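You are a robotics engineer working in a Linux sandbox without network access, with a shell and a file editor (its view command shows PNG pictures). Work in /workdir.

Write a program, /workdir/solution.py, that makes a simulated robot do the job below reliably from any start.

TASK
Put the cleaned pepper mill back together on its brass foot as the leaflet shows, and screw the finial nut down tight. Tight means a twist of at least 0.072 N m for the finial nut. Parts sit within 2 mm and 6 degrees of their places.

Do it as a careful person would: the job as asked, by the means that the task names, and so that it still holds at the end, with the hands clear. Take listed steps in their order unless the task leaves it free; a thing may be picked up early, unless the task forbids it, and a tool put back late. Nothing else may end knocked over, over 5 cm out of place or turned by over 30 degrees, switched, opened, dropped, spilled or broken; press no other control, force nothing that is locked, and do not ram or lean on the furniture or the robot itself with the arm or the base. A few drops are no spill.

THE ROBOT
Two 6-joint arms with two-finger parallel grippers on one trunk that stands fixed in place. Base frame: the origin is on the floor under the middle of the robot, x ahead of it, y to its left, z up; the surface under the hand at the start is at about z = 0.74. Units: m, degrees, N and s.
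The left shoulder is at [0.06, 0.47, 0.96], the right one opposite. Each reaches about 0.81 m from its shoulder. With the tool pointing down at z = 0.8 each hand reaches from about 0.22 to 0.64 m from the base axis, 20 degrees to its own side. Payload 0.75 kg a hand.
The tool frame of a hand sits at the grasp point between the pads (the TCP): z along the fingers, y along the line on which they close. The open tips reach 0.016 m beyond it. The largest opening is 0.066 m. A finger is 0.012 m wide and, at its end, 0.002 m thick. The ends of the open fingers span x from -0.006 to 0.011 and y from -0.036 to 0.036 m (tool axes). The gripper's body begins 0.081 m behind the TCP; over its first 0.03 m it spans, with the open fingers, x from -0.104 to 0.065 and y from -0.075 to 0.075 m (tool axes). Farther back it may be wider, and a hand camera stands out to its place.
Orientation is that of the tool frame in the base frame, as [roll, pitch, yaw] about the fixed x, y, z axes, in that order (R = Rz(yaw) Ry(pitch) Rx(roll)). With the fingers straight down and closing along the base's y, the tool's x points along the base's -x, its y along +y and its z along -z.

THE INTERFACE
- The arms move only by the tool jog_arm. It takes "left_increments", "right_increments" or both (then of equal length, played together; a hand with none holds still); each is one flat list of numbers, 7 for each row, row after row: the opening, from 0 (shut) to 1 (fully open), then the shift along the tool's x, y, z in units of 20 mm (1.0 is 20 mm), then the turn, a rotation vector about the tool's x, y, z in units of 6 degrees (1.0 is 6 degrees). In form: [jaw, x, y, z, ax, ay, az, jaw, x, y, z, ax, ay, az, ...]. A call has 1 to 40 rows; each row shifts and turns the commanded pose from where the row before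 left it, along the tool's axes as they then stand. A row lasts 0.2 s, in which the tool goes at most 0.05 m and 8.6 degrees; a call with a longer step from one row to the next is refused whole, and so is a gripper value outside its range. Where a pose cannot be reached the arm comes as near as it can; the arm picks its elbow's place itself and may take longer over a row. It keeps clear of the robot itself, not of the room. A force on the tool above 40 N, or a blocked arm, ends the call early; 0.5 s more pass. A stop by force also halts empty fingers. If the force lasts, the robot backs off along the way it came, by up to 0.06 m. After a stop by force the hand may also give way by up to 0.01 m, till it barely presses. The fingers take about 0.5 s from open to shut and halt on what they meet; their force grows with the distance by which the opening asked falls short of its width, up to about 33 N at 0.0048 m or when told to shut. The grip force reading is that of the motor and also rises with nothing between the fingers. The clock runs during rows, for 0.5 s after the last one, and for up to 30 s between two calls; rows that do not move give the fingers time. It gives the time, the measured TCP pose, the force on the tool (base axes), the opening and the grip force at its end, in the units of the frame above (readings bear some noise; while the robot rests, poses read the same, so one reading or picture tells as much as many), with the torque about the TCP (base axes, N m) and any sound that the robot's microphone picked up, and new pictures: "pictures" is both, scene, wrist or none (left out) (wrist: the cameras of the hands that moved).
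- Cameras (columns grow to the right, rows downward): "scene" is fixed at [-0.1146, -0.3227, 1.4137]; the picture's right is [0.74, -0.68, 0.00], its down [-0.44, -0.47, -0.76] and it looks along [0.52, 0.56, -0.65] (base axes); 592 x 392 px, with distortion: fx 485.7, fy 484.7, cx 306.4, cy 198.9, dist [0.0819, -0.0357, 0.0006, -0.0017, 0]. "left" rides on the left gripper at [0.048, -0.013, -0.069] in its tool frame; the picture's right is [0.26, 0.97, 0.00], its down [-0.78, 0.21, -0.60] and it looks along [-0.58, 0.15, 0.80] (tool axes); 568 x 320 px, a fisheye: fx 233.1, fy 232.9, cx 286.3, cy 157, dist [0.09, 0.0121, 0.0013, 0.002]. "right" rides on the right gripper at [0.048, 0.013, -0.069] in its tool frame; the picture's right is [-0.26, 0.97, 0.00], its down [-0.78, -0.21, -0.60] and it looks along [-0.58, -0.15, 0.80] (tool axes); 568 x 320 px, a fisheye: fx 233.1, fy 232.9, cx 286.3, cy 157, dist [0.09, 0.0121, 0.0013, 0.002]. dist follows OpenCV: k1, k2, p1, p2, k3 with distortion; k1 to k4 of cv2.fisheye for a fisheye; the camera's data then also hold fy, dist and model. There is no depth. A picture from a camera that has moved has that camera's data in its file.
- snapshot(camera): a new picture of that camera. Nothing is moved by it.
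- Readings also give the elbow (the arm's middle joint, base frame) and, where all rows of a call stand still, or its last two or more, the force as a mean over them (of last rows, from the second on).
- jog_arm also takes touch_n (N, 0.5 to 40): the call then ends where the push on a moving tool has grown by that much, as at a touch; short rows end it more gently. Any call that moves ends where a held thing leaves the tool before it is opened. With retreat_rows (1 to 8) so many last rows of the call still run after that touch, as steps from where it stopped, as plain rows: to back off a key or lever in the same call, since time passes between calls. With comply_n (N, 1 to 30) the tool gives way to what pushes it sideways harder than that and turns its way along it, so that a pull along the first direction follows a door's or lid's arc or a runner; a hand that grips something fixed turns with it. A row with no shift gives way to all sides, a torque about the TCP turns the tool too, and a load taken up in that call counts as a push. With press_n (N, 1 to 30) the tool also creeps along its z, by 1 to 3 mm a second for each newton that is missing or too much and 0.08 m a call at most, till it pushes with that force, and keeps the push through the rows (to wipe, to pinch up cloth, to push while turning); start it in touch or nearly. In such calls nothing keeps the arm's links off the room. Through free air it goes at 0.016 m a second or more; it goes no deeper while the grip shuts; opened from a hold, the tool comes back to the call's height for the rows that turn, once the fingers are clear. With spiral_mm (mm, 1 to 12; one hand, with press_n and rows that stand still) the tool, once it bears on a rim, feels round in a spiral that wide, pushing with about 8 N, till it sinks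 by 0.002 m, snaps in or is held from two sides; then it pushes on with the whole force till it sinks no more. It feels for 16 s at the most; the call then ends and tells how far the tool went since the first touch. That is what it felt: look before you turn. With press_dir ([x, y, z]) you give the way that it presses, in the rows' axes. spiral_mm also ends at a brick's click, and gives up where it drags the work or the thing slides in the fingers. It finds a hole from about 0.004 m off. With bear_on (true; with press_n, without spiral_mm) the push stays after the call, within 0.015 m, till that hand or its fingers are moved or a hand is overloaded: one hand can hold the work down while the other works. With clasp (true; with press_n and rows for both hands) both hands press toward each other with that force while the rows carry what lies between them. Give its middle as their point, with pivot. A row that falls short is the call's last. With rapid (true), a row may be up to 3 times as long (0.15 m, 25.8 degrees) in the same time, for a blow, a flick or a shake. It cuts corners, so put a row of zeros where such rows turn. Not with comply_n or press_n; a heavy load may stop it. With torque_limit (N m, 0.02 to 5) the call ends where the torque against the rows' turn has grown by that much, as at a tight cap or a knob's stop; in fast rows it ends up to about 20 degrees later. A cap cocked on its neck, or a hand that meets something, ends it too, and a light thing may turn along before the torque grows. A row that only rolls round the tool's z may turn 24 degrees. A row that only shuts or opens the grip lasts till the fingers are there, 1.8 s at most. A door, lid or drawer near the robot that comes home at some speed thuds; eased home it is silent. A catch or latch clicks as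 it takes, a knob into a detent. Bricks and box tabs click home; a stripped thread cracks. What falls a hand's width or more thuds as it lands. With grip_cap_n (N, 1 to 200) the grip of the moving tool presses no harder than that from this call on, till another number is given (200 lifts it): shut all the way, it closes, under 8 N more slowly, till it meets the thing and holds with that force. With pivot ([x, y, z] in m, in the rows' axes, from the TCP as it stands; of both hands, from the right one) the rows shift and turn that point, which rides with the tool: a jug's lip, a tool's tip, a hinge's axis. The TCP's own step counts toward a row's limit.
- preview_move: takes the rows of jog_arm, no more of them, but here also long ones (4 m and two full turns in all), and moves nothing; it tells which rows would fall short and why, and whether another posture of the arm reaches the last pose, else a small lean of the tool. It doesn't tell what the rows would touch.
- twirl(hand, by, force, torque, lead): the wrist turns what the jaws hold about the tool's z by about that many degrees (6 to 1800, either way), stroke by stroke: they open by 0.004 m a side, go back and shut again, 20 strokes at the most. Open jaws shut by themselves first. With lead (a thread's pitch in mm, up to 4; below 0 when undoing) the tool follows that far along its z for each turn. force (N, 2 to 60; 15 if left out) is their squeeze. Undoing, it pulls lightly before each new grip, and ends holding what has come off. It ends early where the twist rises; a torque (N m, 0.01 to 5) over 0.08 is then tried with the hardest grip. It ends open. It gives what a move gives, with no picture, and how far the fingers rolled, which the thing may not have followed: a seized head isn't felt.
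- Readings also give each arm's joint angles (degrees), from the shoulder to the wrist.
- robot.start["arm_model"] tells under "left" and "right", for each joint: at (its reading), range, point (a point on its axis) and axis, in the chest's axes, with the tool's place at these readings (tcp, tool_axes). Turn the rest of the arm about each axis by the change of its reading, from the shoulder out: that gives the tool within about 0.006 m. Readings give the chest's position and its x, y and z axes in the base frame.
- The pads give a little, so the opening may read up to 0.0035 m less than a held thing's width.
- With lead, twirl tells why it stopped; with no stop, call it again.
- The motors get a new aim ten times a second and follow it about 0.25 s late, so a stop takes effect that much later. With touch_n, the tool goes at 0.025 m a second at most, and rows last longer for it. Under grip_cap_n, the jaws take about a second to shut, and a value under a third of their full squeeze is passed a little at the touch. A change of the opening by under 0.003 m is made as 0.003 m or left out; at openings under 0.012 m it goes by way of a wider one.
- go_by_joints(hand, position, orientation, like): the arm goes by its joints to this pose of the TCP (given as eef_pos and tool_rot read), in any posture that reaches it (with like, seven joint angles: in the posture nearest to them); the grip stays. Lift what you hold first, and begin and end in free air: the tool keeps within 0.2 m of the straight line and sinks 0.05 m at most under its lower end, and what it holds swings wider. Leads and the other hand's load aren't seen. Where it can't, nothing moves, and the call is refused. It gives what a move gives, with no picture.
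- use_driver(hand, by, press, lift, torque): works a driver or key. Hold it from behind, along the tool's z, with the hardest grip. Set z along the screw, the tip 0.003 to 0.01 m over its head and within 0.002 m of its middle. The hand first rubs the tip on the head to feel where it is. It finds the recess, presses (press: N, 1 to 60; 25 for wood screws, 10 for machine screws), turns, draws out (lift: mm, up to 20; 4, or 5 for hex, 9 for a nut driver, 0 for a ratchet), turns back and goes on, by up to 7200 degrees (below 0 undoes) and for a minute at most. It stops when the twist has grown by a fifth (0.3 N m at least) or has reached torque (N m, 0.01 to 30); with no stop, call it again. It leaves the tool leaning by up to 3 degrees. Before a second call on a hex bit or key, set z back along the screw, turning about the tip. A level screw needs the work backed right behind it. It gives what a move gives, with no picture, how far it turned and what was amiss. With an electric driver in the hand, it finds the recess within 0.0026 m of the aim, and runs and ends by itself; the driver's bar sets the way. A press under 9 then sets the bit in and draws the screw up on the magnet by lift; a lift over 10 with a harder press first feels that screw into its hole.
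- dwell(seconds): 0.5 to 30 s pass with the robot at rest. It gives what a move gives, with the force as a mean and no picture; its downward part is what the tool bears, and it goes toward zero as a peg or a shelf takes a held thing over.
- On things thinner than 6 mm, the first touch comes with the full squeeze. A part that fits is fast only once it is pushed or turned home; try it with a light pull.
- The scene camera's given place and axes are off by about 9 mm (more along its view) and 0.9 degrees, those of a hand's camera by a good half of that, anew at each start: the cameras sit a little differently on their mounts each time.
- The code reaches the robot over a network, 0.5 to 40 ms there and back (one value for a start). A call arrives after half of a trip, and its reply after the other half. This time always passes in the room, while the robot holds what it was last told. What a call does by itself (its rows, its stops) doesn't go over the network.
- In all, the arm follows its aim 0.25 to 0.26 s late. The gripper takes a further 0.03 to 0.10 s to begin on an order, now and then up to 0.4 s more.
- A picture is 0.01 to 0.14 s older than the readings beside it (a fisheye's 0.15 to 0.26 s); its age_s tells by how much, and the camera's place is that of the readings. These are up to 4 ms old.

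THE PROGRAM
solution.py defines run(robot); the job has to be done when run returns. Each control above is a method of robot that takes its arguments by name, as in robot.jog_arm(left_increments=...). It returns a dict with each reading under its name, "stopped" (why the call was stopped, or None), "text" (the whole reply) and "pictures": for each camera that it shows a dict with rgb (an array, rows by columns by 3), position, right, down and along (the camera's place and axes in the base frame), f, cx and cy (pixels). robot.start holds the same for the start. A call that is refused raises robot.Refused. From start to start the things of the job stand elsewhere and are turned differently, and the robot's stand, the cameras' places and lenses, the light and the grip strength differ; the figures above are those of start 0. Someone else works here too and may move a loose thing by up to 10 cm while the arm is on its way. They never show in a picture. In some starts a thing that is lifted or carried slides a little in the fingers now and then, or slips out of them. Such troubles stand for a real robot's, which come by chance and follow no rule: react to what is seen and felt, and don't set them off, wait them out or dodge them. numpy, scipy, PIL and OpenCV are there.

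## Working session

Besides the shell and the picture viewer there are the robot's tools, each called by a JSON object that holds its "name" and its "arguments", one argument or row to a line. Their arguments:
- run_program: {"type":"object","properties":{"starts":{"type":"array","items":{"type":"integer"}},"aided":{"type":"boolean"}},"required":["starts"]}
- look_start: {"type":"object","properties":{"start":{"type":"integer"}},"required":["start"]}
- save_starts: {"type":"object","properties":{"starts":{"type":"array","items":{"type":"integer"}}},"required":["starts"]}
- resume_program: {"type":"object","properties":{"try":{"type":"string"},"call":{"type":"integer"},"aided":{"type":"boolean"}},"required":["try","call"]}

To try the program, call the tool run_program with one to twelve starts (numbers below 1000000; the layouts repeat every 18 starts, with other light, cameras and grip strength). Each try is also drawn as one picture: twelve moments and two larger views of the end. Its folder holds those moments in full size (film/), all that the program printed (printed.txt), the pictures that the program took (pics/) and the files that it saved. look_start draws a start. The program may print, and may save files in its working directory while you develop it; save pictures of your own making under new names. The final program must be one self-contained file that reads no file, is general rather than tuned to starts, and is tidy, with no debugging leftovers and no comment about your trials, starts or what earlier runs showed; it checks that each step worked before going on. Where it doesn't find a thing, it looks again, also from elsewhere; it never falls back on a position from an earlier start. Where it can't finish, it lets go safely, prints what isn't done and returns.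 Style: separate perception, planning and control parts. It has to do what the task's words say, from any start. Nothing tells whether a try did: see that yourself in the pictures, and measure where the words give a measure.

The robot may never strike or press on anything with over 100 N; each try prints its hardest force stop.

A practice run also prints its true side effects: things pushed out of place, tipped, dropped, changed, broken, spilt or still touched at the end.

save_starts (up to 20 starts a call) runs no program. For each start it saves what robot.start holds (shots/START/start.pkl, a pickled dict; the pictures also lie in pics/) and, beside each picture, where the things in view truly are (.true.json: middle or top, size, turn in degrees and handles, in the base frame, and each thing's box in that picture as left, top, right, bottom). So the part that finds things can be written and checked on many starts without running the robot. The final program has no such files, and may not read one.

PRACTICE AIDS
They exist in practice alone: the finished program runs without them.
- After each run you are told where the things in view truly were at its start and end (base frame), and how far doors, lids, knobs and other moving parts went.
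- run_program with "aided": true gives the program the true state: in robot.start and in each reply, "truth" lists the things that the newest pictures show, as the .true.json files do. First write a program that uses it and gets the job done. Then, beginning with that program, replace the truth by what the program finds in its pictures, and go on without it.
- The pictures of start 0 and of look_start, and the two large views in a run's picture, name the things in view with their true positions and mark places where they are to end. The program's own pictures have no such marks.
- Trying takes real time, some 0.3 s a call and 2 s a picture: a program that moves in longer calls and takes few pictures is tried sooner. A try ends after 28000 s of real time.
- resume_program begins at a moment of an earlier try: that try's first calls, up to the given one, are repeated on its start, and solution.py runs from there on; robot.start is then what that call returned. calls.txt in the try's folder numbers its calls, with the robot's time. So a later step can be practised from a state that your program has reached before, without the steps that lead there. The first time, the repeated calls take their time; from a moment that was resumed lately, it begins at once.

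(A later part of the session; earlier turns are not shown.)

```bash
cd /workdir; ls; wc -l src/*.py dev/*.py; cat src/a_geometry.py src/b_parts.py
```

```text
dev
pics
runs
shots
solution.py
src
start0
v
  130 src/a_geometry.py
   49 src/b_parts.py
  152 src/c_pictures.py
   80 src/d2_calibration.py
   66 src/d_measure.py
  152 src/e_arm.py
   24 dev/cam.py
   23 dev/dry.py
   96 dev/ex.py
   61 dev/ex2.py
   68 dev/lib0.py
   36 dev/lib1.py
   13 dev/mont.py
   14 dev/plot.py
   13 dev/shapes0.py
   17 dev/survey0.py
   33 dev/sv.py
   18 dev/t1.py
   28 dev/t2.py
   11 dev/t3.py
   50 dev/t4.py
   30 dev/t5.py
   16 dev/t6.py
   93 dev/t7.py
   86 dev/t8.py
   24 dev/t9.py
   19 dev/u1.py
   21 dev/u2.py
   10 dev/u3.py
   20 dev/u4.py
   14 dev/u5.py
   21 dev/u6.py
   13 dev/u7.py
   25 dev/u8.py
   12 dev/u9.py
    7 dev/w1.py
    8 dev/w2.py
   18 dev/w3.py
   13 dev/w4.py
    9 dev/w5.py
   18 dev/w6.py
    9 dev/w7.py
    6 dev/w8.py
   39 dev/w9.py
   35 dev/x1.py
   50 dev/x2.py
 1750 total
import functools
import itertools
import math
from dataclasses import dataclass

import cv2
import numpy as np
from scipy.optimize import least_squares
from scipy.spatial.transform import Rotation

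# =====================================================================
# Geometry and kinematics (metres and radians unless a name says otherwise)
# =====================================================================

MM = 1e-3
DEG = math.pi / 180
UP = np.array([0.0, 0.0, 1.0])
DOWN = np.diag([-1.0, 1.0, -1.0])   # tool axes with the fingers straight down
TABLE = 0.74
HANDS = ("left", "right")

SHOULDER = {"left": np.array([0.06, 0.47, 0.96]), "right": np.array([0.06, -0.47, 0.96])}
UPPER_ARM = np.array([0.0596, 0.0, 0.3])
FOREARM = 0.3
WRIST_TO_TCP = 0.1998
JOINT_LOW = np.array([-175, -104, 2, -175, -105, -175]) * DEG
JOINT_HIGH = np.array([175, 70, 178, 175, 126, 175]) * DEG


def rot_x(a):
    c, s = math.cos(a), math.sin(a)
    return np.array([[1, 0, 0], [0, c, -s], [0, s, c]])


def rot_y(a):
    c, s = math.cos(a), math.sin(a)
    return np.array([[c, 0, s], [0, 1, 0], [-s, 0, c]])


def rot_z(a):
    c, s = math.cos(a), math.sin(a)
    return np.array([[c, -s, 0], [s, c, 0], [0, 0, 1]])


def rotation(vector):
    return cv2.Rodrigues(np.asarray(vector, float))[0]


def rotation_vector(matrix):
    return Rotation.from_matrix(matrix).as_rotvec()


def wrap(angle, period=2 * math.pi):
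    return (angle + period / 2) % period - period / 2


def norm(vector):
    return float(np.linalg.norm(vector))


def at_height(point, z):
    return np.array([point[0], point[1], z])


def forward(hand, q):
    """Tool pose of the nominal arm at joint angles q."""
    waist = rot_z(-q[0])
    forearm = waist @ rot_y(q[1] + q[2])
    axes = forearm @ rot_z(-q[3]) @ rot_y(q[4]) @ rot_z(-q[5])
    elbow = SHOULDER[hand] + waist @ rot_y(q[1]) @ UPPER_ARM
    return elbow + FOREARM * forearm[:, 2] + WRIST_TO_TCP * axes[:, 2], axes


def inverse(hand, point, axes):
    """Joint angles of the nominal arm (elbow up, wrist bent down); None beyond its reach."""
    w = point - WRIST_TO_TCP * axes[:, 2] - SHOULDER[hand]
    upper, reach = norm(UPPER_ARM), norm(w)
    cosine = (reach ** 2 - upper ** 2 - FOREARM ** 2) / (2 * upper * FOREARM)
    if abs(cosine) >= 1:
        return None
    bend, crank = math.acos(cosine), math.atan2(UPPER_ARM[0], UPPER_ARM[2])
    lead = math.atan2(FOREARM * math.sin(bend), upper + FOREARM * cosine)
    q0, q1, q2 = -math.atan2(w[1], w[0]), math.atan2(math.hypot(w[0], w[1]), w[2]) - lead - crank, bend + crank
    m = (rot_z(-q0) @ rot_y(q1 + q2)).T @ axes
    return np.array([q0, q1, q2, -math.atan2(m[1, 2], m[0, 2]), math.acos(np.clip(m[2, 2], -1, 1)),
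                     -math.atan2(m[2, 1], -m[2, 0])])


class ArmModel:
    """An arm's kinematics with the errors that calibration has found in it."""

    CAMERA_AT = {"left": np.array([47.67, -12.57, -69.71]) * MM, "right": np.array([47.56, 12.65, -69.28]) * MM}
    FINGERTIPS = np.array([0.005, 0.0, 0.012])
    # How large the errors may be: joint readings, place and lean of the base, turn and place of the camera.
    SPREAD = np.repeat([2.5 * DEG, 8 * MM, 0.5 * DEG, 0.3 * DEG, 0.4 * MM], [6, 3, 2, 3, 3])

    def __init__(self, hand, camera_axes):
        self.hand = hand
        self.mount_at, self.mount_axes = self.CAMERA_AT[hand].copy(), camera_axes      # in tool axes
        self.set_errors(np.zeros(len(self.SPREAD)))

    def set_errors(self, errors):
        self.errors = errors
        self.offsets, self.shift, self.lean = errors[:6], errors[6:9], rotation([*errors[9:11], 0])
        turn = rotation(errors[11:14])
        self.camera_at = self.FINGERTIPS + turn @ (self.mount_at - self.FINGERTIPS) + errors[14:]
        self.camera_axes = turn @ self.mount_axes

    def tool(self, q):
        point, axes = forward(self.hand, q + self.offsets)
        base = SHOULDER[self.hand]
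        return base + self.shift + self.lean @ (point - base), self.lean @ axes

    def camera(self, q):
        point, axes = self.tool(q)
        return point + axes @ self.camera_at, axes @ self.camera_axes

    def joints(self, point, axes, margin=1 * DEG):
        """Joint readings that put the tool at a pose; None if it is out of reach."""
        base = SHOULDER[self.hand]
        q = inverse(self.hand, base + self.lean.T @ (point - base - self.shift), self.lean.T @ axes)
        if q is None:
            return None
        q = q - self.offsets
        inside = (q > JOINT_LOW + margin).all() and (q < JOINT_HIGH - margin).all()
        return q if inside and q[2] > 16 * DEG + 3 * margin and q[4] > 12 * DEG else None

    def bearing(self, point):
        d = point[:2] - SHOULDER[self.hand][:2]
        return math.atan2(d[1], d[0])
from a_geometry import *
# =====================================================================
# The parts of the mill
# =====================================================================

class Shape:
    """A solid of revolution, given by its outline (radius, height in mm) from the inside of its underside round."""

    CELL = 0.1 * MM

    def __init__(self, *outline):
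        self.outline = np.array(outline, float) * MM
        self.radius, self.height = self.outline.max(0)
        size = (self.outline.max(0) / self.CELL).astype(int)[::-1] + 8
        solid = cv2.fillPoly(np.zeros(size, np.uint8), [np.round(self.outline / self.CELL).astype(np.int32)], 1)
        self.solid = cv2.erode(solid, np.ones((7, 7), np.uint8)) > 0

    def hides(self, points, eye):
        """Which points, in the shape's axes, it hides from an eye."""
        reach = min(math.hypot(self.height, 2 * self.radius), 0.12)
        sight = (eye - points) / np.linalg.norm(eye - points, axis=1, keepdims=True)
        path = points[:, None] + sight[:, None] * np.arange(0.5 * MM, reach, 1.2 * MM)[:, None]
        rows, columns = (path[..., 2] / self.CELL).astype(int), (np.hypot(path[..., 0], path[..., 1]) / self.CELL).astype(int)
        inside = (rows >= 0) & (rows < self.solid.shape[0]) & (columns < self.solid.shape[1])
        return (self.solid[rows * inside, columns * inside] & inside).any(1)

    def contours(self, eye, spacing):
        """Points and directions of the rims and outlines that an eye sees."""
        sides = np.roll(self.outline, -1, 0) - self.outline
        normals = np.c_[sides[:, 1], -sides[:, 0]] / np.linalg.norm(sides, axis=1, keepdims=True)
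        away, heading = math.hypot(eye[0], eye[1]), math.atan2(eye[1], eye[0])
        points, directions = [], []
        for (r, z), side, normal, before in zip(self.outline, sides, normals, np.roll(normals, 1, 0)):
            angles = np.linspace(0, 2 * math.pi, int(2 * math.pi * r / spacing), endpoint=False)
            fronts = [n[0] * (away * np.cos(angles - heading) - r) + n[1] * (eye[2] - z) > 0 for n in (normal, before)]
            angles = angles[fronts[0] | fronts[1] if normal @ before < 0.6 else fronts[0] ^ fronts[1]]
            points.append(np.c_[r * np.cos(angles), r * np.sin(angles), np.full(len(angles), z)])
            directions.append(np.c_[-np.sin(angles), np.cos(angles), np.zeros(len(angles))])
            graze = normal[0] * r - normal[1] * (eye[2] - z)
            if normal[0] > 0 and abs(graze) < normal[0] * away:
                count = max(1, round(norm(side) * away / norm(eye) / spacing))
                along = (r, z) + side * ((np.arange(count) + 0.5) / count)[:, None]
                for angle in heading + math.acos(graze / (normal[0] * away)) * np.array([-1, 1]):
                    spread = np.array([[math.cos(angle), math.sin(angle), 0], [0, 0, 1]])
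                    points.append(along @ spread)
                    directions.append(np.tile(side @ spread / norm(side), (count, 1)))
        points, directions = np.concatenate(points), np.concatenate(directions)
        seen = ~self.hides(points, eye)
        return points[seen], directions[seen]
```

```bash
cd /workdir; cat src/c_pictures.py src/d_measure.py src/d2_calibration.py
```

```text
from b_parts import *
# =====================================================================
# Perception: pictures and what can be measured in one
# =====================================================================

WORK_AREA = np.array([[0.17, -0.40], [0.70, 0.58]])     # where on the table things are looked for
FINGER_END = 0.016                                      # tool z of the fingers' ends

# A finger in tool axes (mm, y from its pad outward): three edges that a hand's camera sees, and its hull.
FINGER_EDGES = np.array([[(1.4, 0, 15.2), (7.2, 0, 15.2)], [(9.8, 3.2, 12.3), (13.9, 12.0, -8.2)],
                         [(-10.3, 2.7, -11.9), (-1.6, 0.2, 12.2)]]) * MM
FINGER_HULL = np.array([(-0.6, 0, 15.2), (9.1, 0, 15.2), (9.2, 2, 15.2), (15.1, 14.5, -14), (19, 23, -30), (20, 45, -45),
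                        (12, 75, -60), (-30, 60, -75), (-30, 7, -62), (-18.3, 4.9, -34), (24, 7, -50)]) * MM


def grid(*spans):
    return np.stack(np.meshgrid(*spans, indexing="ij"), -1).reshape(-1, len(spans))


def sample(image, pixels):
    """The image's values at pixels of any shape; zero outside it."""
    flat = pixels.reshape(-1, 2).astype(np.float32)
    padded = np.resize(flat, (len(flat) // 512 + 1, 512, 2))
    values = cv2.remap(image, padded, None, cv2.INTER_CUBIC)
    return values.reshape(-1, *image.shape[2:])[:len(flat)].reshape(*pixels.shape[:-1], *image.shape[2:])


def climb(score, start, steps, rounds=4):
    """The nearest peak of a score that rates many parameter vectors at once; the steps halve each round."""
    best, moves = np.array(start, float), grid(*[[0, -1, 1]] * len(start)) * steps
    for _ in range(rounds):
        for _ in range(8):
            values = score(best + moves)
            best = best + moves[values.argmax()]
            if values.argmax() == 0:
                break
        moves = moves / 2
    return best, float(values.max())


class Picture:
    """A picture of a hand's fisheye camera, with the readings of the arm that carries it."""

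    def __init__(self, data, model, q, gap):
        self.rgb, self.model, self.q, self.gap = data["rgb"], model, q, gap
        self.focal, self.middle = np.array([data["f"], data["fy"]]), np.array([data["cx"], data["cy"]])
        self.bend = np.r_[np.asarray(data["dist"])[::-1], 1.0]
        self.edge_maps = {}
        self.settle()

    def settle(self):
        """Take the camera's place from the arm's model as it now stands."""
        self.eye, self.axes = self.model.camera(self.q)
        self.tool = self.model.tool(self.q)

    def project(self, points):
        local = (points - self.eye) @ self.axes
        spread = np.hypot(local[..., 0], local[..., 1]) + 1e-12
        angle = np.arctan2(spread, local[..., 2])
        return local[..., :2] * (angle * np.polyval(self.bend, angle ** 2) / spread)[..., None] * self.focal + self.middle

    def rays(self, pixels):
        """Lines of sight in the camera's axes."""
        flat = (pixels - self.middle) / self.focal
        spread = np.hypot(flat[..., 0], flat[..., 1]) + 1e-12
        angles = np.linspace(0, 1.6, 800)
        angle = np.interp(spread, angles * np.polyval(self.bend, angles ** 2), angles)
        return np.concatenate([flat * (np.sin(angle) / spread)[..., None], np.cos(angle)[..., None]], -1)

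    def on_plane(self, pixels, z):
        rays = self.rays(pixels) @ self.axes.T
        return self.eye + rays * ((z - self.eye[2]) / np.minimum(rays[..., 2], -1e-3))[..., None]

    def pixel_size(self, point):
        return norm(point - self.eye) / self.focal[0]

    def from_tool(self, points):
        return self.tool[0] + points @ self.tool[1].T

    def finger(self, points, side):
        return self.from_tool((points + [0, self.gap / 2, 0]) * [1, side, 1])

    def clear(self):
        """Mask of the pixels that show neither a finger nor the lens's rim."""
        mask = np.zeros(self.rgb.shape[:2], np.uint8)
        cv2.circle(mask, tuple(int(v) for v in self.middle), int(1.2 * self.focal[0]), 1, -1)
        for side in (-1, 1):
            cv2.fillConvexPoly(mask, cv2.convexHull(self.project(self.finger(FINGER_HULL, side)).round().astype(np.int32)), 0)
        return cv2.erode(mask, np.ones((5, 5), np.uint8), borderValue=0)

    def shows(self, points):
        columns, rows = np.moveaxis(self.project(points).round().astype(int), -1, 0)
        return self.clear[rows.clip(0, self.clear.shape[0] - 1), columns.clip(0, self.clear.shape[1] - 1)] > 0

    def edge_map(self, blur):
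        """The colour gradient's outer product (xx, xy, yy) at each pixel."""
        if blur not in self.edge_maps:
            smooth = cv2.GaussianBlur(self.rgb.astype(np.float32), (0, 0), blur)
            dx, dy = (cv2.Scharr(smooth, -1, *order, scale=1 / 32) for order in ((1, 0), (0, 1)))
            self.edge_maps[blur] = np.dstack([(dx * dx).mean(2), (dx * dy).mean(2), (dy * dy).mean(2)])
        return self.edge_maps[blur]

    def normals(self, points, directions):
        along = self.project(points + directions * 1e-4) - self.project(points)
        return along[..., ::-1] * [1, -1] / (np.linalg.norm(along, axis=-1, keepdims=True) + 1e-12)

    def edge_strength(self, points, normals, blur=0.6):
        """How plainly an edge with the given normal shows at each point: about 0 for none, 1 for a clear one."""
        xx, xy, yy = np.moveaxis(sample(self.edge_map(blur), self.project(points)), -1, 0)
        across = xx * normals[:, 0] ** 2 + 2 * xy * normals[:, 0] * normals[:, 1] + yy * normals[:, 1] ** 2
        across = np.sqrt(np.maximum(2 * across - xx - yy, 0))
        return np.log1p(across / 6) / 1.5

    def tones(self):
        return np.log(cv2.GaussianBlur(self.rgb.astype(np.float32), (0, 0), 1.0) + 10)

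    def table(self):
        """For each pixel, the point of the table at which it looks."""
        rows, columns = self.rgb.shape[:2]
        return self.on_plane(grid(range(rows), range(columns))[:, ::-1], TABLE).reshape(rows, columns, 3)

    def mat(self):
        """Mask of the bare mat: wide, even areas that are green or, in glare, fade from green to white."""
        near = ((self.table[..., :2] > WORK_AREA[0] - 0.05) & (self.table[..., :2] < WORK_AREA[1] + 0.05)).all(2)
        near &= self.clear > 0
        green = near & (self.tones @ [-1, 2, -1] > 0.12) & (self.tones[..., 1] > 4)
        if green.sum() < 500:
            return green
        slope = np.sqrt(self.edge_map(1.2)[..., 0] + self.edge_map(1.2)[..., 2])
        even = near & (slope < 1.5 + 2.5 * np.median(slope[green])) & (green | (self.tones[..., 1] > 5.1))
        count, labels = cv2.connectedComponents(even.astype(np.uint8), connectivity=4)
        areas = np.linalg.norm(self.table - self.eye, axis=2) ** 2 / self.focal[0] ** 2
        total, greens = (np.bincount(labels[mask], areas[mask], count) for mask in (even, even & green))
        return ((total > 0.05 ** 2) & (greens > 0.15 * total))[labels] & even

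    def blobs(self):
        """Middles (pixels) and radii (m) of the patches that are not bare mat."""
        inside = ((self.table[..., :2] > WORK_AREA[0]) & (self.table[..., :2] < WORK_AREA[1])).all(2)
        depth = cv2.distanceTransform((~self.mat & (self.clear > 0)).astype(np.uint8), cv2.DIST_L2, 5)
        depth = cv2.GaussianBlur(depth, (0, 0), 1.0)
        found = []
        peaks = np.argwhere(inside & (depth > 3) & (depth >= cv2.dilate(depth, np.ones((7, 7)))))
        for row, column in sorted(peaks, key=lambda peak: -depth[tuple(peak)]):
            pixel, radius = np.array([column, row], float), depth[row, column]
            ring = pixel + (1.35 * radius + 4) * np.c_[np.cos(np.arange(0, 6.28, 0.2)), np.sin(np.arange(0, 6.28, 0.2))]
            if sample(self.mat.astype(np.float32), ring).mean() > 0.4 and all(norm(pixel - p) > r for p, r in found):
                found.append((pixel, radius))
        return [(pixel, radius * self.pixel_size(self.on_plane(pixel, TABLE + 0.01))) for pixel, radius in found]
from c_pictures import *
# =====================================================================
# Perception: finding and measuring parts
# =====================================================================

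@dataclass
class Fit:
    """How well a shape at a place explains a picture."""

    place: np.ndarray       # middle of the shape's underside
    strength: float         # mean strength of its edges
    length: float           # of the edges in view, in pixels
    share: float            # of the edges that are in view
    height: float           # mean height of the edges that were seen, over `place`

    @property
    def evidence(self):
        return (self.strength - 0.4) * self.length


def locate(picture, shape, guess, reach, axes=np.eye(2, 3)):
    """Fit an upright shape to a picture's edges, shifting it from a guess along the given axes."""
    pixel = picture.pixel_size(guess + UP * shape.height / 2)
    spacing = max(1.5 * pixel, shape.radius / 10)
    points, directions = shape.contours(picture.eye - guess, spacing)
    shown = picture.shows(points + guess)
    if shown.sum() < 12:
        return Fit(guess, 0.0, 0.0, 0.0, 0.0)
    points, normals = points[shown], picture.normals(points[shown] + guess, directions[shown])

    def strengths(shifts, blur=0.6, every=1):
        return picture.edge_strength(points[::every] + (guess + shifts @ axes)[:, None], normals[::every], blur)

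    shifts = grid(*[np.linspace(-reach, reach, 2 * math.ceil(reach / pixel / 1.5) + 1)] * len(axes))
    shift = shifts[strengths(shifts, 1.0, 1 + len(points) // 70).mean(1).argmax()]
    shift, strength = climb(lambda shifts: strengths(shifts).mean(1), shift, 0.7 * pixel)
    weights = strengths(shift[None])[0] + 1e-6
    return Fit(guess + shift @ axes, strength, len(points) * spacing / pixel, shown.mean(), weights @ points[:, 2] / weights.sum())


def find_mount(pictures):
    """Shift a hand's camera in its model till the fingers lie where these pictures show them."""
    along = np.concatenate([np.linspace(a, b, count) for (a, b), count in zip(FINGER_EDGES, (6, 10, 12))])
    directions = np.repeat(np.diff(FINGER_EDGES, axis=1)[:, 0], (6, 10, 12), axis=0)
    edges = []
    for picture in pictures:
        for side in (-1, 1):
            points = picture.finger(along, side)
            outward = -side * picture.normals(points, picture.finger(along + directions, side) - points)
            edges.append((picture, points, outward))

    def contrast(shifts):
        total = 0
        for picture, points, outward in edges:
            green = picture.tones @ np.float32([-1, 2.2, -1])
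            pixels = picture.project(points - (shifts @ picture.tool[1].T)[:, None])
            total = total + np.clip(sample(green, pixels - 2 * outward) - sample(green, pixels + 2 * outward), -0.3, 0.4).mean(1)
        return total

    def sharpness(shifts):
        return sum(picture.edge_strength(points - (shifts @ picture.tool[1].T)[:, None], outward).mean(1)
                   for picture, points, outward in edges) / len(edges)

    shifts = grid(np.arange(-12, 13, 1.2), np.arange(-12, 13, 1.2), np.arange(-16, 17, 2.5)) * MM
    shift, _ = climb(contrast, shifts[contrast(shifts).argmax()], np.array([0.6, 0.6, 1.2]) * MM, 2)
    return climb(sharpness, shift, np.array([0.3, 0.3, 0.5]) * MM)
from d_measure import *
# =====================================================================
# Perception: calibration of the arms from what they see
# =====================================================================

@dataclass(eq=False)
class Mark:
    """A place where a thing stands or stood."""

    place: np.ndarray


@dataclass
class Sighting:
    hand: str
    q: np.ndarray
    ray: np.ndarray         # toward a point of the thing's axis, in the camera's axes
    height: float           # of that point
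    mark: Mark
    error: float            # angle


class Calibration:
    """Bundle adjustment: the arms' errors and the marks' places that best explain all sightings."""

    def __init__(self, models):
        self.models, self.sightings = models, []

    def add(self, picture, fit, mark):
        point = fit.place + UP * fit.height
        ray = (point - picture.eye) @ picture.axes
        error = (0.25 + 1.5 / math.sqrt(fit.length) + (1 - fit.share)) / picture.focal[0]
        self.sightings.append(Sighting(picture.model.hand, picture.q, ray / norm(ray), point[2], mark, error))

    def solve(self, rounds=3, tolerance=1.5):
        """Sightings that are off by much more than `tolerance` times their error count for little."""
        marks = list(dict.fromkeys(s.mark for s in self.sightings))
        spread = ArmModel.SPREAD
        for _ in range(rounds):
            size = 2 * len(spread) + 2 * len(marks)
            prior = np.r_[np.tile(spread, 2), np.full(2 * len(marks), 0.1)] ** -2
            normal = np.diag(prior)
            gradient = prior * np.r_[self.models["left"].errors, self.models["right"].errors, np.zeros(2 * len(marks))]
            for index, hand in enumerate(HANDS):
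                sightings = [s for s in self.sightings if s.hand == hand]
                if not sightings:
                    continue
                misses, by_errors, by_place = self.linearise(self.models[hand], sightings)
                slopes = np.zeros((len(sightings), 3, size))
                slopes[..., index * len(spread):(index + 1) * len(spread)] = by_errors
                for slope, sighting, block in zip(slopes, sightings, by_place):
                    first = 2 * len(spread) + 2 * marks.index(sighting.mark)
                    slope[:, first:first + 2] = block
                weighted = (slopes / (1 + (misses ** 2).sum(1) / tolerance ** 2)[:, None, None]).reshape(-1, size)
                normal += weighted.T @ slopes.reshape(-1, size)
                gradient += weighted.T @ misses.ravel()
            step = -np.linalg.solve(normal, gradient)
            for hand, change in zip(HANDS, step[:2 * len(spread)].reshape(2, -1)):
                self.models[hand].set_errors(self.models[hand].errors + change)
            for mark, change in zip(marks, step[2 * len(spread):].reshape(-1, 2)):
                mark.place = mark.place + [*change, 0]

    @staticmethod
    def linearise(model, sightings):
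        """Misses in units of each sighting's error, and their slopes by the arm's errors and by the mark's place."""
        postures, posture_of = np.unique([s.q for s in sightings], axis=0, return_inverse=True)
        points = np.array([at_height(s.mark.place, s.height) for s in sightings])
        rays, errors = np.array([s.ray for s in sightings]), np.array([[s.error] for s in sightings])
        known = model.errors

        def misses(change=0.0, shift=0.0):
            model.set_errors(known + change)
            eyes, axes = (np.array(values)[posture_of.ravel()] for values in zip(*map(model.camera, postures)))
            local = np.einsum("ni,nij->nj", points + shift - eyes, axes)
            return (local / np.linalg.norm(local, axis=1, keepdims=True) - rays) / errors

        by_errors = np.stack([misses(change=1e-6 * unit) for unit in np.eye(len(known))], -1)
        by_place = np.stack([misses(shift=1e-6 * unit) for unit in np.eye(2, 3)], -1)
        present = misses()
        return present, (by_errors - present[..., None]) / 1e-6, (by_place - present[..., None]) / 1e-6
```

```bash
cd /workdir; cat src/e_arm.py dev/ex2.py dev/sv.py dev/shapes0.py
```

```text
from a_geometry import *
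# =====================================================================
# Control: one arm
# =====================================================================

class Trouble(Exception):
    """A step did not go as planned."""


class Arm:
    """Moves one arm in the calibrated frame and makes up for its joints' friction.

    A joint rests anywhere within a dead band round its command. `centre` is the command's lead
    over the joint in the middle of that band, `slack` (-1 to 1) the place in the band.
    """

    FRICTION = np.array([0.30, 0.60, 0.48, 0.17, 0.15, 0.22]) * DEG    # half of each dead band
    SAG = np.array([0, -0.45, 0, 0, -0.2, 0]) * DEG
    FULL_GAP = 0.066

    def __init__(self, robot, model):
        self.robot, self.model, self.hand = robot, model, model.hand
        self.jaw = 1.0
        self.centre = self.SAG.copy()
        self.read(robot.start)
        self.resync()

    def read(self, reply):
        self.reply = reply
        axes = Rotation.from_euler("xyz", reply[self.hand + "_tool_rot"], degrees=True).as_matrix()
        self.q = inverse(self.hand, np.array(reply[self.hand + "_eef_pos"]), axes)
        self.gap = reply[self.hand + "_finger_gap"]

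    def resync(self):
        """The robot has set its command to the measured pose."""
        self.aim = self.q.copy()
        self.centre = self.SAG.copy()
        self.slack = -self.centre / self.FRICTION * 0.6

    @property
    def pose(self):
        return self.model.tool(self.q)

    @property
    def intent(self):
        """The joint angles at which the arm would rest if nothing were in its way."""
        return self.aim - self.centre - self.slack * self.FRICTION

    def place_of(self, spot):
        point, axes = self.pose
        return point + axes @ spot

    def learn(self):
        """At rest in free air: take the present lag as the joints' own."""
        self.centre = self.aim - self.q - self.slack * self.FRICTION

    def send(self, aims, rest=0, **options):
        """Run the commanded joint angles through the aims, one row each; True unless stopped."""
        rows, (point, axes) = [], forward(self.hand, self.aim)
        for aim in list(aims) + [aims[-1] if len(aims) else self.aim] * rest:
            next_point, next_axes = forward(self.hand, aim)
            shift, turn = axes.T @ (next_point - point), rotation_vector(axes.T @ next_axes)
            rows.append([self.jaw, *(shift / 0.02), *(turn / (6 * DEG))])
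            self.slack = np.clip(self.slack + (aim - self.aim) / self.FRICTION, -1, 1)
            point, axes, self.aim = next_point, next_axes, aim
        for first in range(0, len(rows), 40):
            flat = [float(value) for row in rows[first:first + 40] for value in row]
            self.read(self.robot.jog_arm(**{self.hand + "_increments": flat}, pictures="none", **options))
            if self.reply["stopped"] or "out of reach" in self.reply["text"]:
                self.resync()
                return False
        return True

    def follow(self, path, **options):
        """Move the joints along a path, each led by its dead band."""
        aims, last, heading = [], self.intent, np.zeros(6)
        for q in path:
            moves = np.abs(q - last) > 0.07 * DEG
            heading, last = np.where(moves, np.sign(q - last), heading), np.where(moves, q, last)
            aims.append(q + self.centre + heading * self.FRICTION)
        return self.send(aims, **options)

    def straight_path(self, point, axes, step):
        start, start_axes = self.model.tool(self.intent)
        turn = np.zeros(3) if axes is None else rotation_vector(start_axes.T @ axes)
        count = max(1, math.ceil(norm(point - start) / step), math.ceil(norm(turn) / (6 * DEG)))
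        path = [self.model.joints(start + (point - start) * t, start_axes @ rotation(turn * t), margin=0)
                for t in np.arange(1, count + 1) / count]
        if any(q is None for q in path):
            raise Trouble("a straight move leaves the %s arm's reach" % self.hand)
        return path

    def line(self, point, axes=None, step=0.03, **options):
        """Move the tool on a straight line."""
        return self.follow(self.straight_path(point, axes, step), **options)

    def swing(self, goal, **options):
        """Move all joints evenly to the goal."""
        self.centre = self.SAG.copy()
        start = self.intent
        count = max(1, math.ceil(np.abs(goal - start).sum() / (7 * DEG)))
        return self.follow([start + (goal - start) * (i + 1) / count for i in range(count)], **options)

    def wrist_turns(self, shift, spot):
        """Turns of forearm, wrist and hand that shift a spot of the tool sideways and keep its heading."""
        point, axes = self.pose
        columns = []
        for joint in (3, 4, 5):
            p, a = self.model.tool(self.q + 1e-4 * np.eye(6)[joint])
            columns.append([*(p + a @ spot - point - axes @ spot)[:2], rotation_vector(a @ axes.T)[2]])
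        return np.r_[0, 0, 0, np.linalg.solve(np.array(columns).T / 1e-4, [shift[0], shift[1], 0])]

    def approach(self, target, axes, spot, height=0.024, tolerance=0.7 * MM):
        """Bring a spot of the tool down to the target in free air, correcting on the way."""
        for share, step in ((1.0, 0.02), (0.55, 0.006), (0.2, 0.004)):
            self.line(target + UP * height * share - axes @ spot, axes, step, rest=2)
            self.learn()
        self.trim(target, spot, 2 * tolerance, 2)
        self.sink(target, spot)
        return self.trim(target, spot, tolerance, 5)

    def trim(self, target, spot, tolerance, tries):
        """Bring a spot of the tool over the target by the wrist, whose steps are the finest."""
        for attempt in range(tries + 1):
            error = (target - self.place_of(spot))[:2]
            if norm(error) < tolerance or attempt == tries:
                self.learn()
                return norm(error)
            self.send([self.aim + self.wrist_turns(error, spot)], rest=1)

    def sink(self, target, spot, step=0.004):
        """Lower a spot of the tool to the target's height, steering by the wrist; gives the height that it lacks."""
        point, axes = self.model.tool(self.intent)
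        error = (target - self.place_of(spot))[:2]
        steer = self.wrist_turns(error * min(0.7, 1.5 * MM / norm(error)), spot) if norm(error) > 0.5 * MM else 0
        path = self.straight_path(point + UP * (target - point - axes @ spot)[2], None, step)
        self.follow([q + steer for q in path], rest=1)
        return (self.place_of(spot) - target)[2]

    def wiggle(self, spot, radius, twist, count=12):
        """Shake a spot of the tool about sideways, and twist, while the arm keeps its push."""
        rest = self.aim
        self.send([rest + self.wrist_turns(radius * np.array([math.cos(2.4 * i), math.sin(2.4 * i)]), spot)
                   + np.eye(6)[5] * twist * math.sin(0.8 * i) for i in range(count)] + [rest], rest=1)

    def grip(self, force):
        self.jaw = 0.0
        self.send([], rest=4, grip_cap_n=force)

    def open(self, gap):
        self.jaw = min(1.0, gap / self.FULL_GAP)
        self.send([], rest=2)
import sys;sys.path[:0]=['/workdir/dev','/workdir/src']
from e_arm import *
import pickle
from ex import NAMES,SIZE,GRIP,clearance,world,upd,tr,extra
np.set_printoptions(precision=2,suppress=True,linewidth=200)
PARK={'left':np.array([0.33,0.50,1.04]),'right':np.array([0.33,-0.47,1.04])}
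def models():
    cal=pickle.load(open('/workdir/v/cal13.pkl','rb'));out={}
    for h,c in cal.items():
        m=ArmModel(h,c['cR']);m.offsets=c['dq']*(np.array([-1,1,1,-1,1,-1]) if h=='right' else 1);m.shift=c['t'];m.lean=c['Q'];m.camera_at=c['cp'];out[h]=m
    return out
class E(Arm):
    log=[]
    def send(s,*a,**k):
        ok=super().send(*a,**k)
        if not ok or extra(s.reply): print('  !',extra(s.reply))
        s.log.append(dict(h=s.hand,aim=s.aim,q=s.q,t=s.reply['time'],gap=s.gap,f=s.reply[s.hand+'_ft_force'],mf=s.reply.get(s.hand+'_mean force'),tq=s.reply[s.hand+'_ft_torque']));return ok
    def sn(s,tag):
        r=s.robot.snapshot(camera=s.hand);r.update(tag=tag,h=s.hand,q=s.q,gap=s.gap,cam=s.model.camera(s.q),tool=s.pose,t=s.reply['time']);s.log.append(r);return r
    def via(s,p,R,z=0.96,**kw):
        a,B=s.pose
        def high(p,R):
            up=at_height(p,max(z,p[2]))
            while s.model.joints(up,R,2*DEG) is None: up[:2]+=(SHOULDER[s.hand][:2]-up[:2])*0.02
            return up
        if a[2]<z-0.005: s.line(high(a,B),B)
        s.swing(s.model.joints(high(p,R),R));s.line(p,R,**kw)
    def park(s): s.via(PARK[s.hand],DOWN)
    def plan(s,W,n,yaws=None,gx=0.004):
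        c=np.array(W[n]['centre']);best=None;b=s.model.bearing(c);gap=min(0.066,SIZE[n][0]/1e3+0.016) if n!='mill foot' else 0.03
        for yaw in (np.arange(-165,166,15)*DEG+b if yaws is None else yaws):
            R=rot_z(yaw)@DOWN;p=at_height(c,0.74+GRIP[n][0]/1e3)-R@[gx,0,0.016]
            if any(s.model.joints(p+UP*z,R,3*DEG) is None for z in (0,0.04)): continue
            d=min(clearance(p+[0,0,z],R,gap,W,[n]) for z in (0,0.02,0.04,0.06))
            sc=min(d,0.012)-abs(wrap(yaw-b))*1e-3
            if best is None or sc>best[0]: best=(sc,p,R,gap,d,yaw)
        return best
    def pick(s,W,n,force=None,**kw):
        sc,p,R,gap,d,yaw=s.plan(W,n,**kw);s.jaw=gap/0.066
        s.via(p+UP*0.05,R);s.approach(p+UP*0.012,R,np.zeros(3),0.025,0.001);e0=s.pose[0]-p;s.sn('pre '+n)
        s.sink(p,np.zeros(3));e1=s.pose[0]-p
        s.grip(force or GRIP[n][1]);r=s.sn('grip '+n);upd(W,r);a,B=s.pose
        s.held=B.T@(at_height(W[n]['centre'],0.74)-a);s.hax=B.T@rot_z(W[n]['yaw']*DEG);s.at=(p,R)
        print('pick',n,'e0',e0*1e3,'e1',e1*1e3,'gap',s.gap,'held',s.held*1e3)
        s.line(p+UP*0.05,R,step=0.012,rest=1);s.sn('lift '+n)
    def bottom(s): p,R=s.pose;return p+R@s.held
def resume(arms,run):
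    log=pickle.load(open(f'/workdir/runs/{run}/log.pkl','rb'))
    for A in arms:
        A.aim=[r for r in log if 'aim' in r and r['h']==A.hand and r['t']<=A.reply['time']+0.05][-1]['aim']
        A.slack=np.clip((A.aim-A.q-A.centre)/A.FRICTION,-1,1)
    W=world(13)
    for r in log:
        if 'truth' in r and r['t']<=A.reply['time']+0.05: upd(W,r)
    return W

def jac(hand,q):
    p,a=forward(hand,q);J=[]
    for j in range(6):
        p2,a2=forward(hand,q+1e-5*np.eye(6)[j]);J.append(np.r_[p2-p,rotation_vector(a2@a.T)]/1e-5)
    return np.array(J).T
"""survey data as Picture objects"""
import sys;sys.path[:0]=['/workdir/dev','/workdir/src']
from c_pictures import *
import pickle,mont,time
from ex import NAMES,world
np.set_printoptions(precision=2,suppress=True,linewidth=200)
STARTS=(0,1,2,3,4,5,6,8,11,12,13,16)
_,FX,NOM=pickle.load(open('/workdir/v/finger2.pkl','rb'))
def qof(r,h): return inverse(h,np.array(r[h+'_eef_pos']),Rotation.from_euler('xyz',r[h+'_tool_rot'],degrees=True).as_matrix())
def load(s,mount=True):
    log=[r for r in pickle.load(open(f'/workdir/runs/005_start{s}/log.pkl','rb')) if 'tag' in r]
    M={h:ArmModel(h,NOM[h][1]) for h in HANDS}
    if mount:
        for h in HANDS: M[h].camera_at=NOM[h][0]+FX[s,h][:3]
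    P=[]
    for r in log:
        h=list(r['pictures'])[0];p=Picture(r['pictures'][h],M[h],qof(r['last'],h),r['last'][h+'_finger_gap']);p.tag=r['tag'];p.truth=r['truth'];P.append(p)
    return M,P
def ref(s):
    R=pickle.load(open('/workdir/v/ref.pkl','rb'))[s];M,P=load(s,False)
    for h in HANDS: M[h].mount_at=R[0][h][0];M[h].set_errors(R[0][h][1])
    for p in P: p.settle()
    return M,[p for p in P if p.tag=='cal'],R[1],R[2]
def closeups(run,tags):
    class F:
        def __init__(s,r,h): s.r=r;s.hand=h
        def camera(s,q): return s.r['cam']
        def tool(s,q): return s.r['tool']
    out=[];gap=0.066
    for r in pickle.load(open(f'/workdir/runs/{run}/log.pkl','rb')):
        if (r.get('tag') or '').startswith(tags):
            h=list(r['pictures'])[0];p=Picture(r['pictures'][h],F(r,h),None,r['gap'] if 'gap' in r else r['last'][h+'_finger_gap']);p.tag=r['tag'];p.truth={t['name']:t for t in r['truth']};p.r=r;out.append(p)
    return out
from b_parts import *
OUT={
'mill foot':[(0,0),(32,0),(32,6),(29,12),(19.5,12),(19.5,17),(16.3,17),(16.3,12),(0,12)],
'cone burr':[(3.6,0),(11.2,0),(10.3,7),(7.6,17),(3.6,17)],
'ring burr':[(13.5,0),(16,0),(16,14),(12.6,14),(12,7)],
'spring':[(5,0),(7,0),(7,15),(5,15)],
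'shaft guide':[(4.6,0),(18.5,0),(18.5,8),(4.6,8)],
'tall barrel':[(19.6,0),(29,0),(28,20),(25.8,41),(23,42.5),(23,48),(19.6,48)],
'brass band':[(23.5,0),(26,0),(27,3),(27,9),(25.5,12),(23.5,12)],
'short barrel':[(13.3,0),(23,0),(23,5.5),(26,5.5),(27.6,29),(13.3,29)],
'drive plate':[(3.6,0),(19.5,0),(19.5,2.5),(8.3,2.5),(8.5,12),(3.6,12)],
'mill head':[(4.5,0),(28,0),(28.5,8),(26.5,18),(21,26),(13,31),(4.5,32)],
'finial nut':[(0,0),(9,0),(9,3),(11,9),(11,17),(4.6,20),(0,20)]}
```

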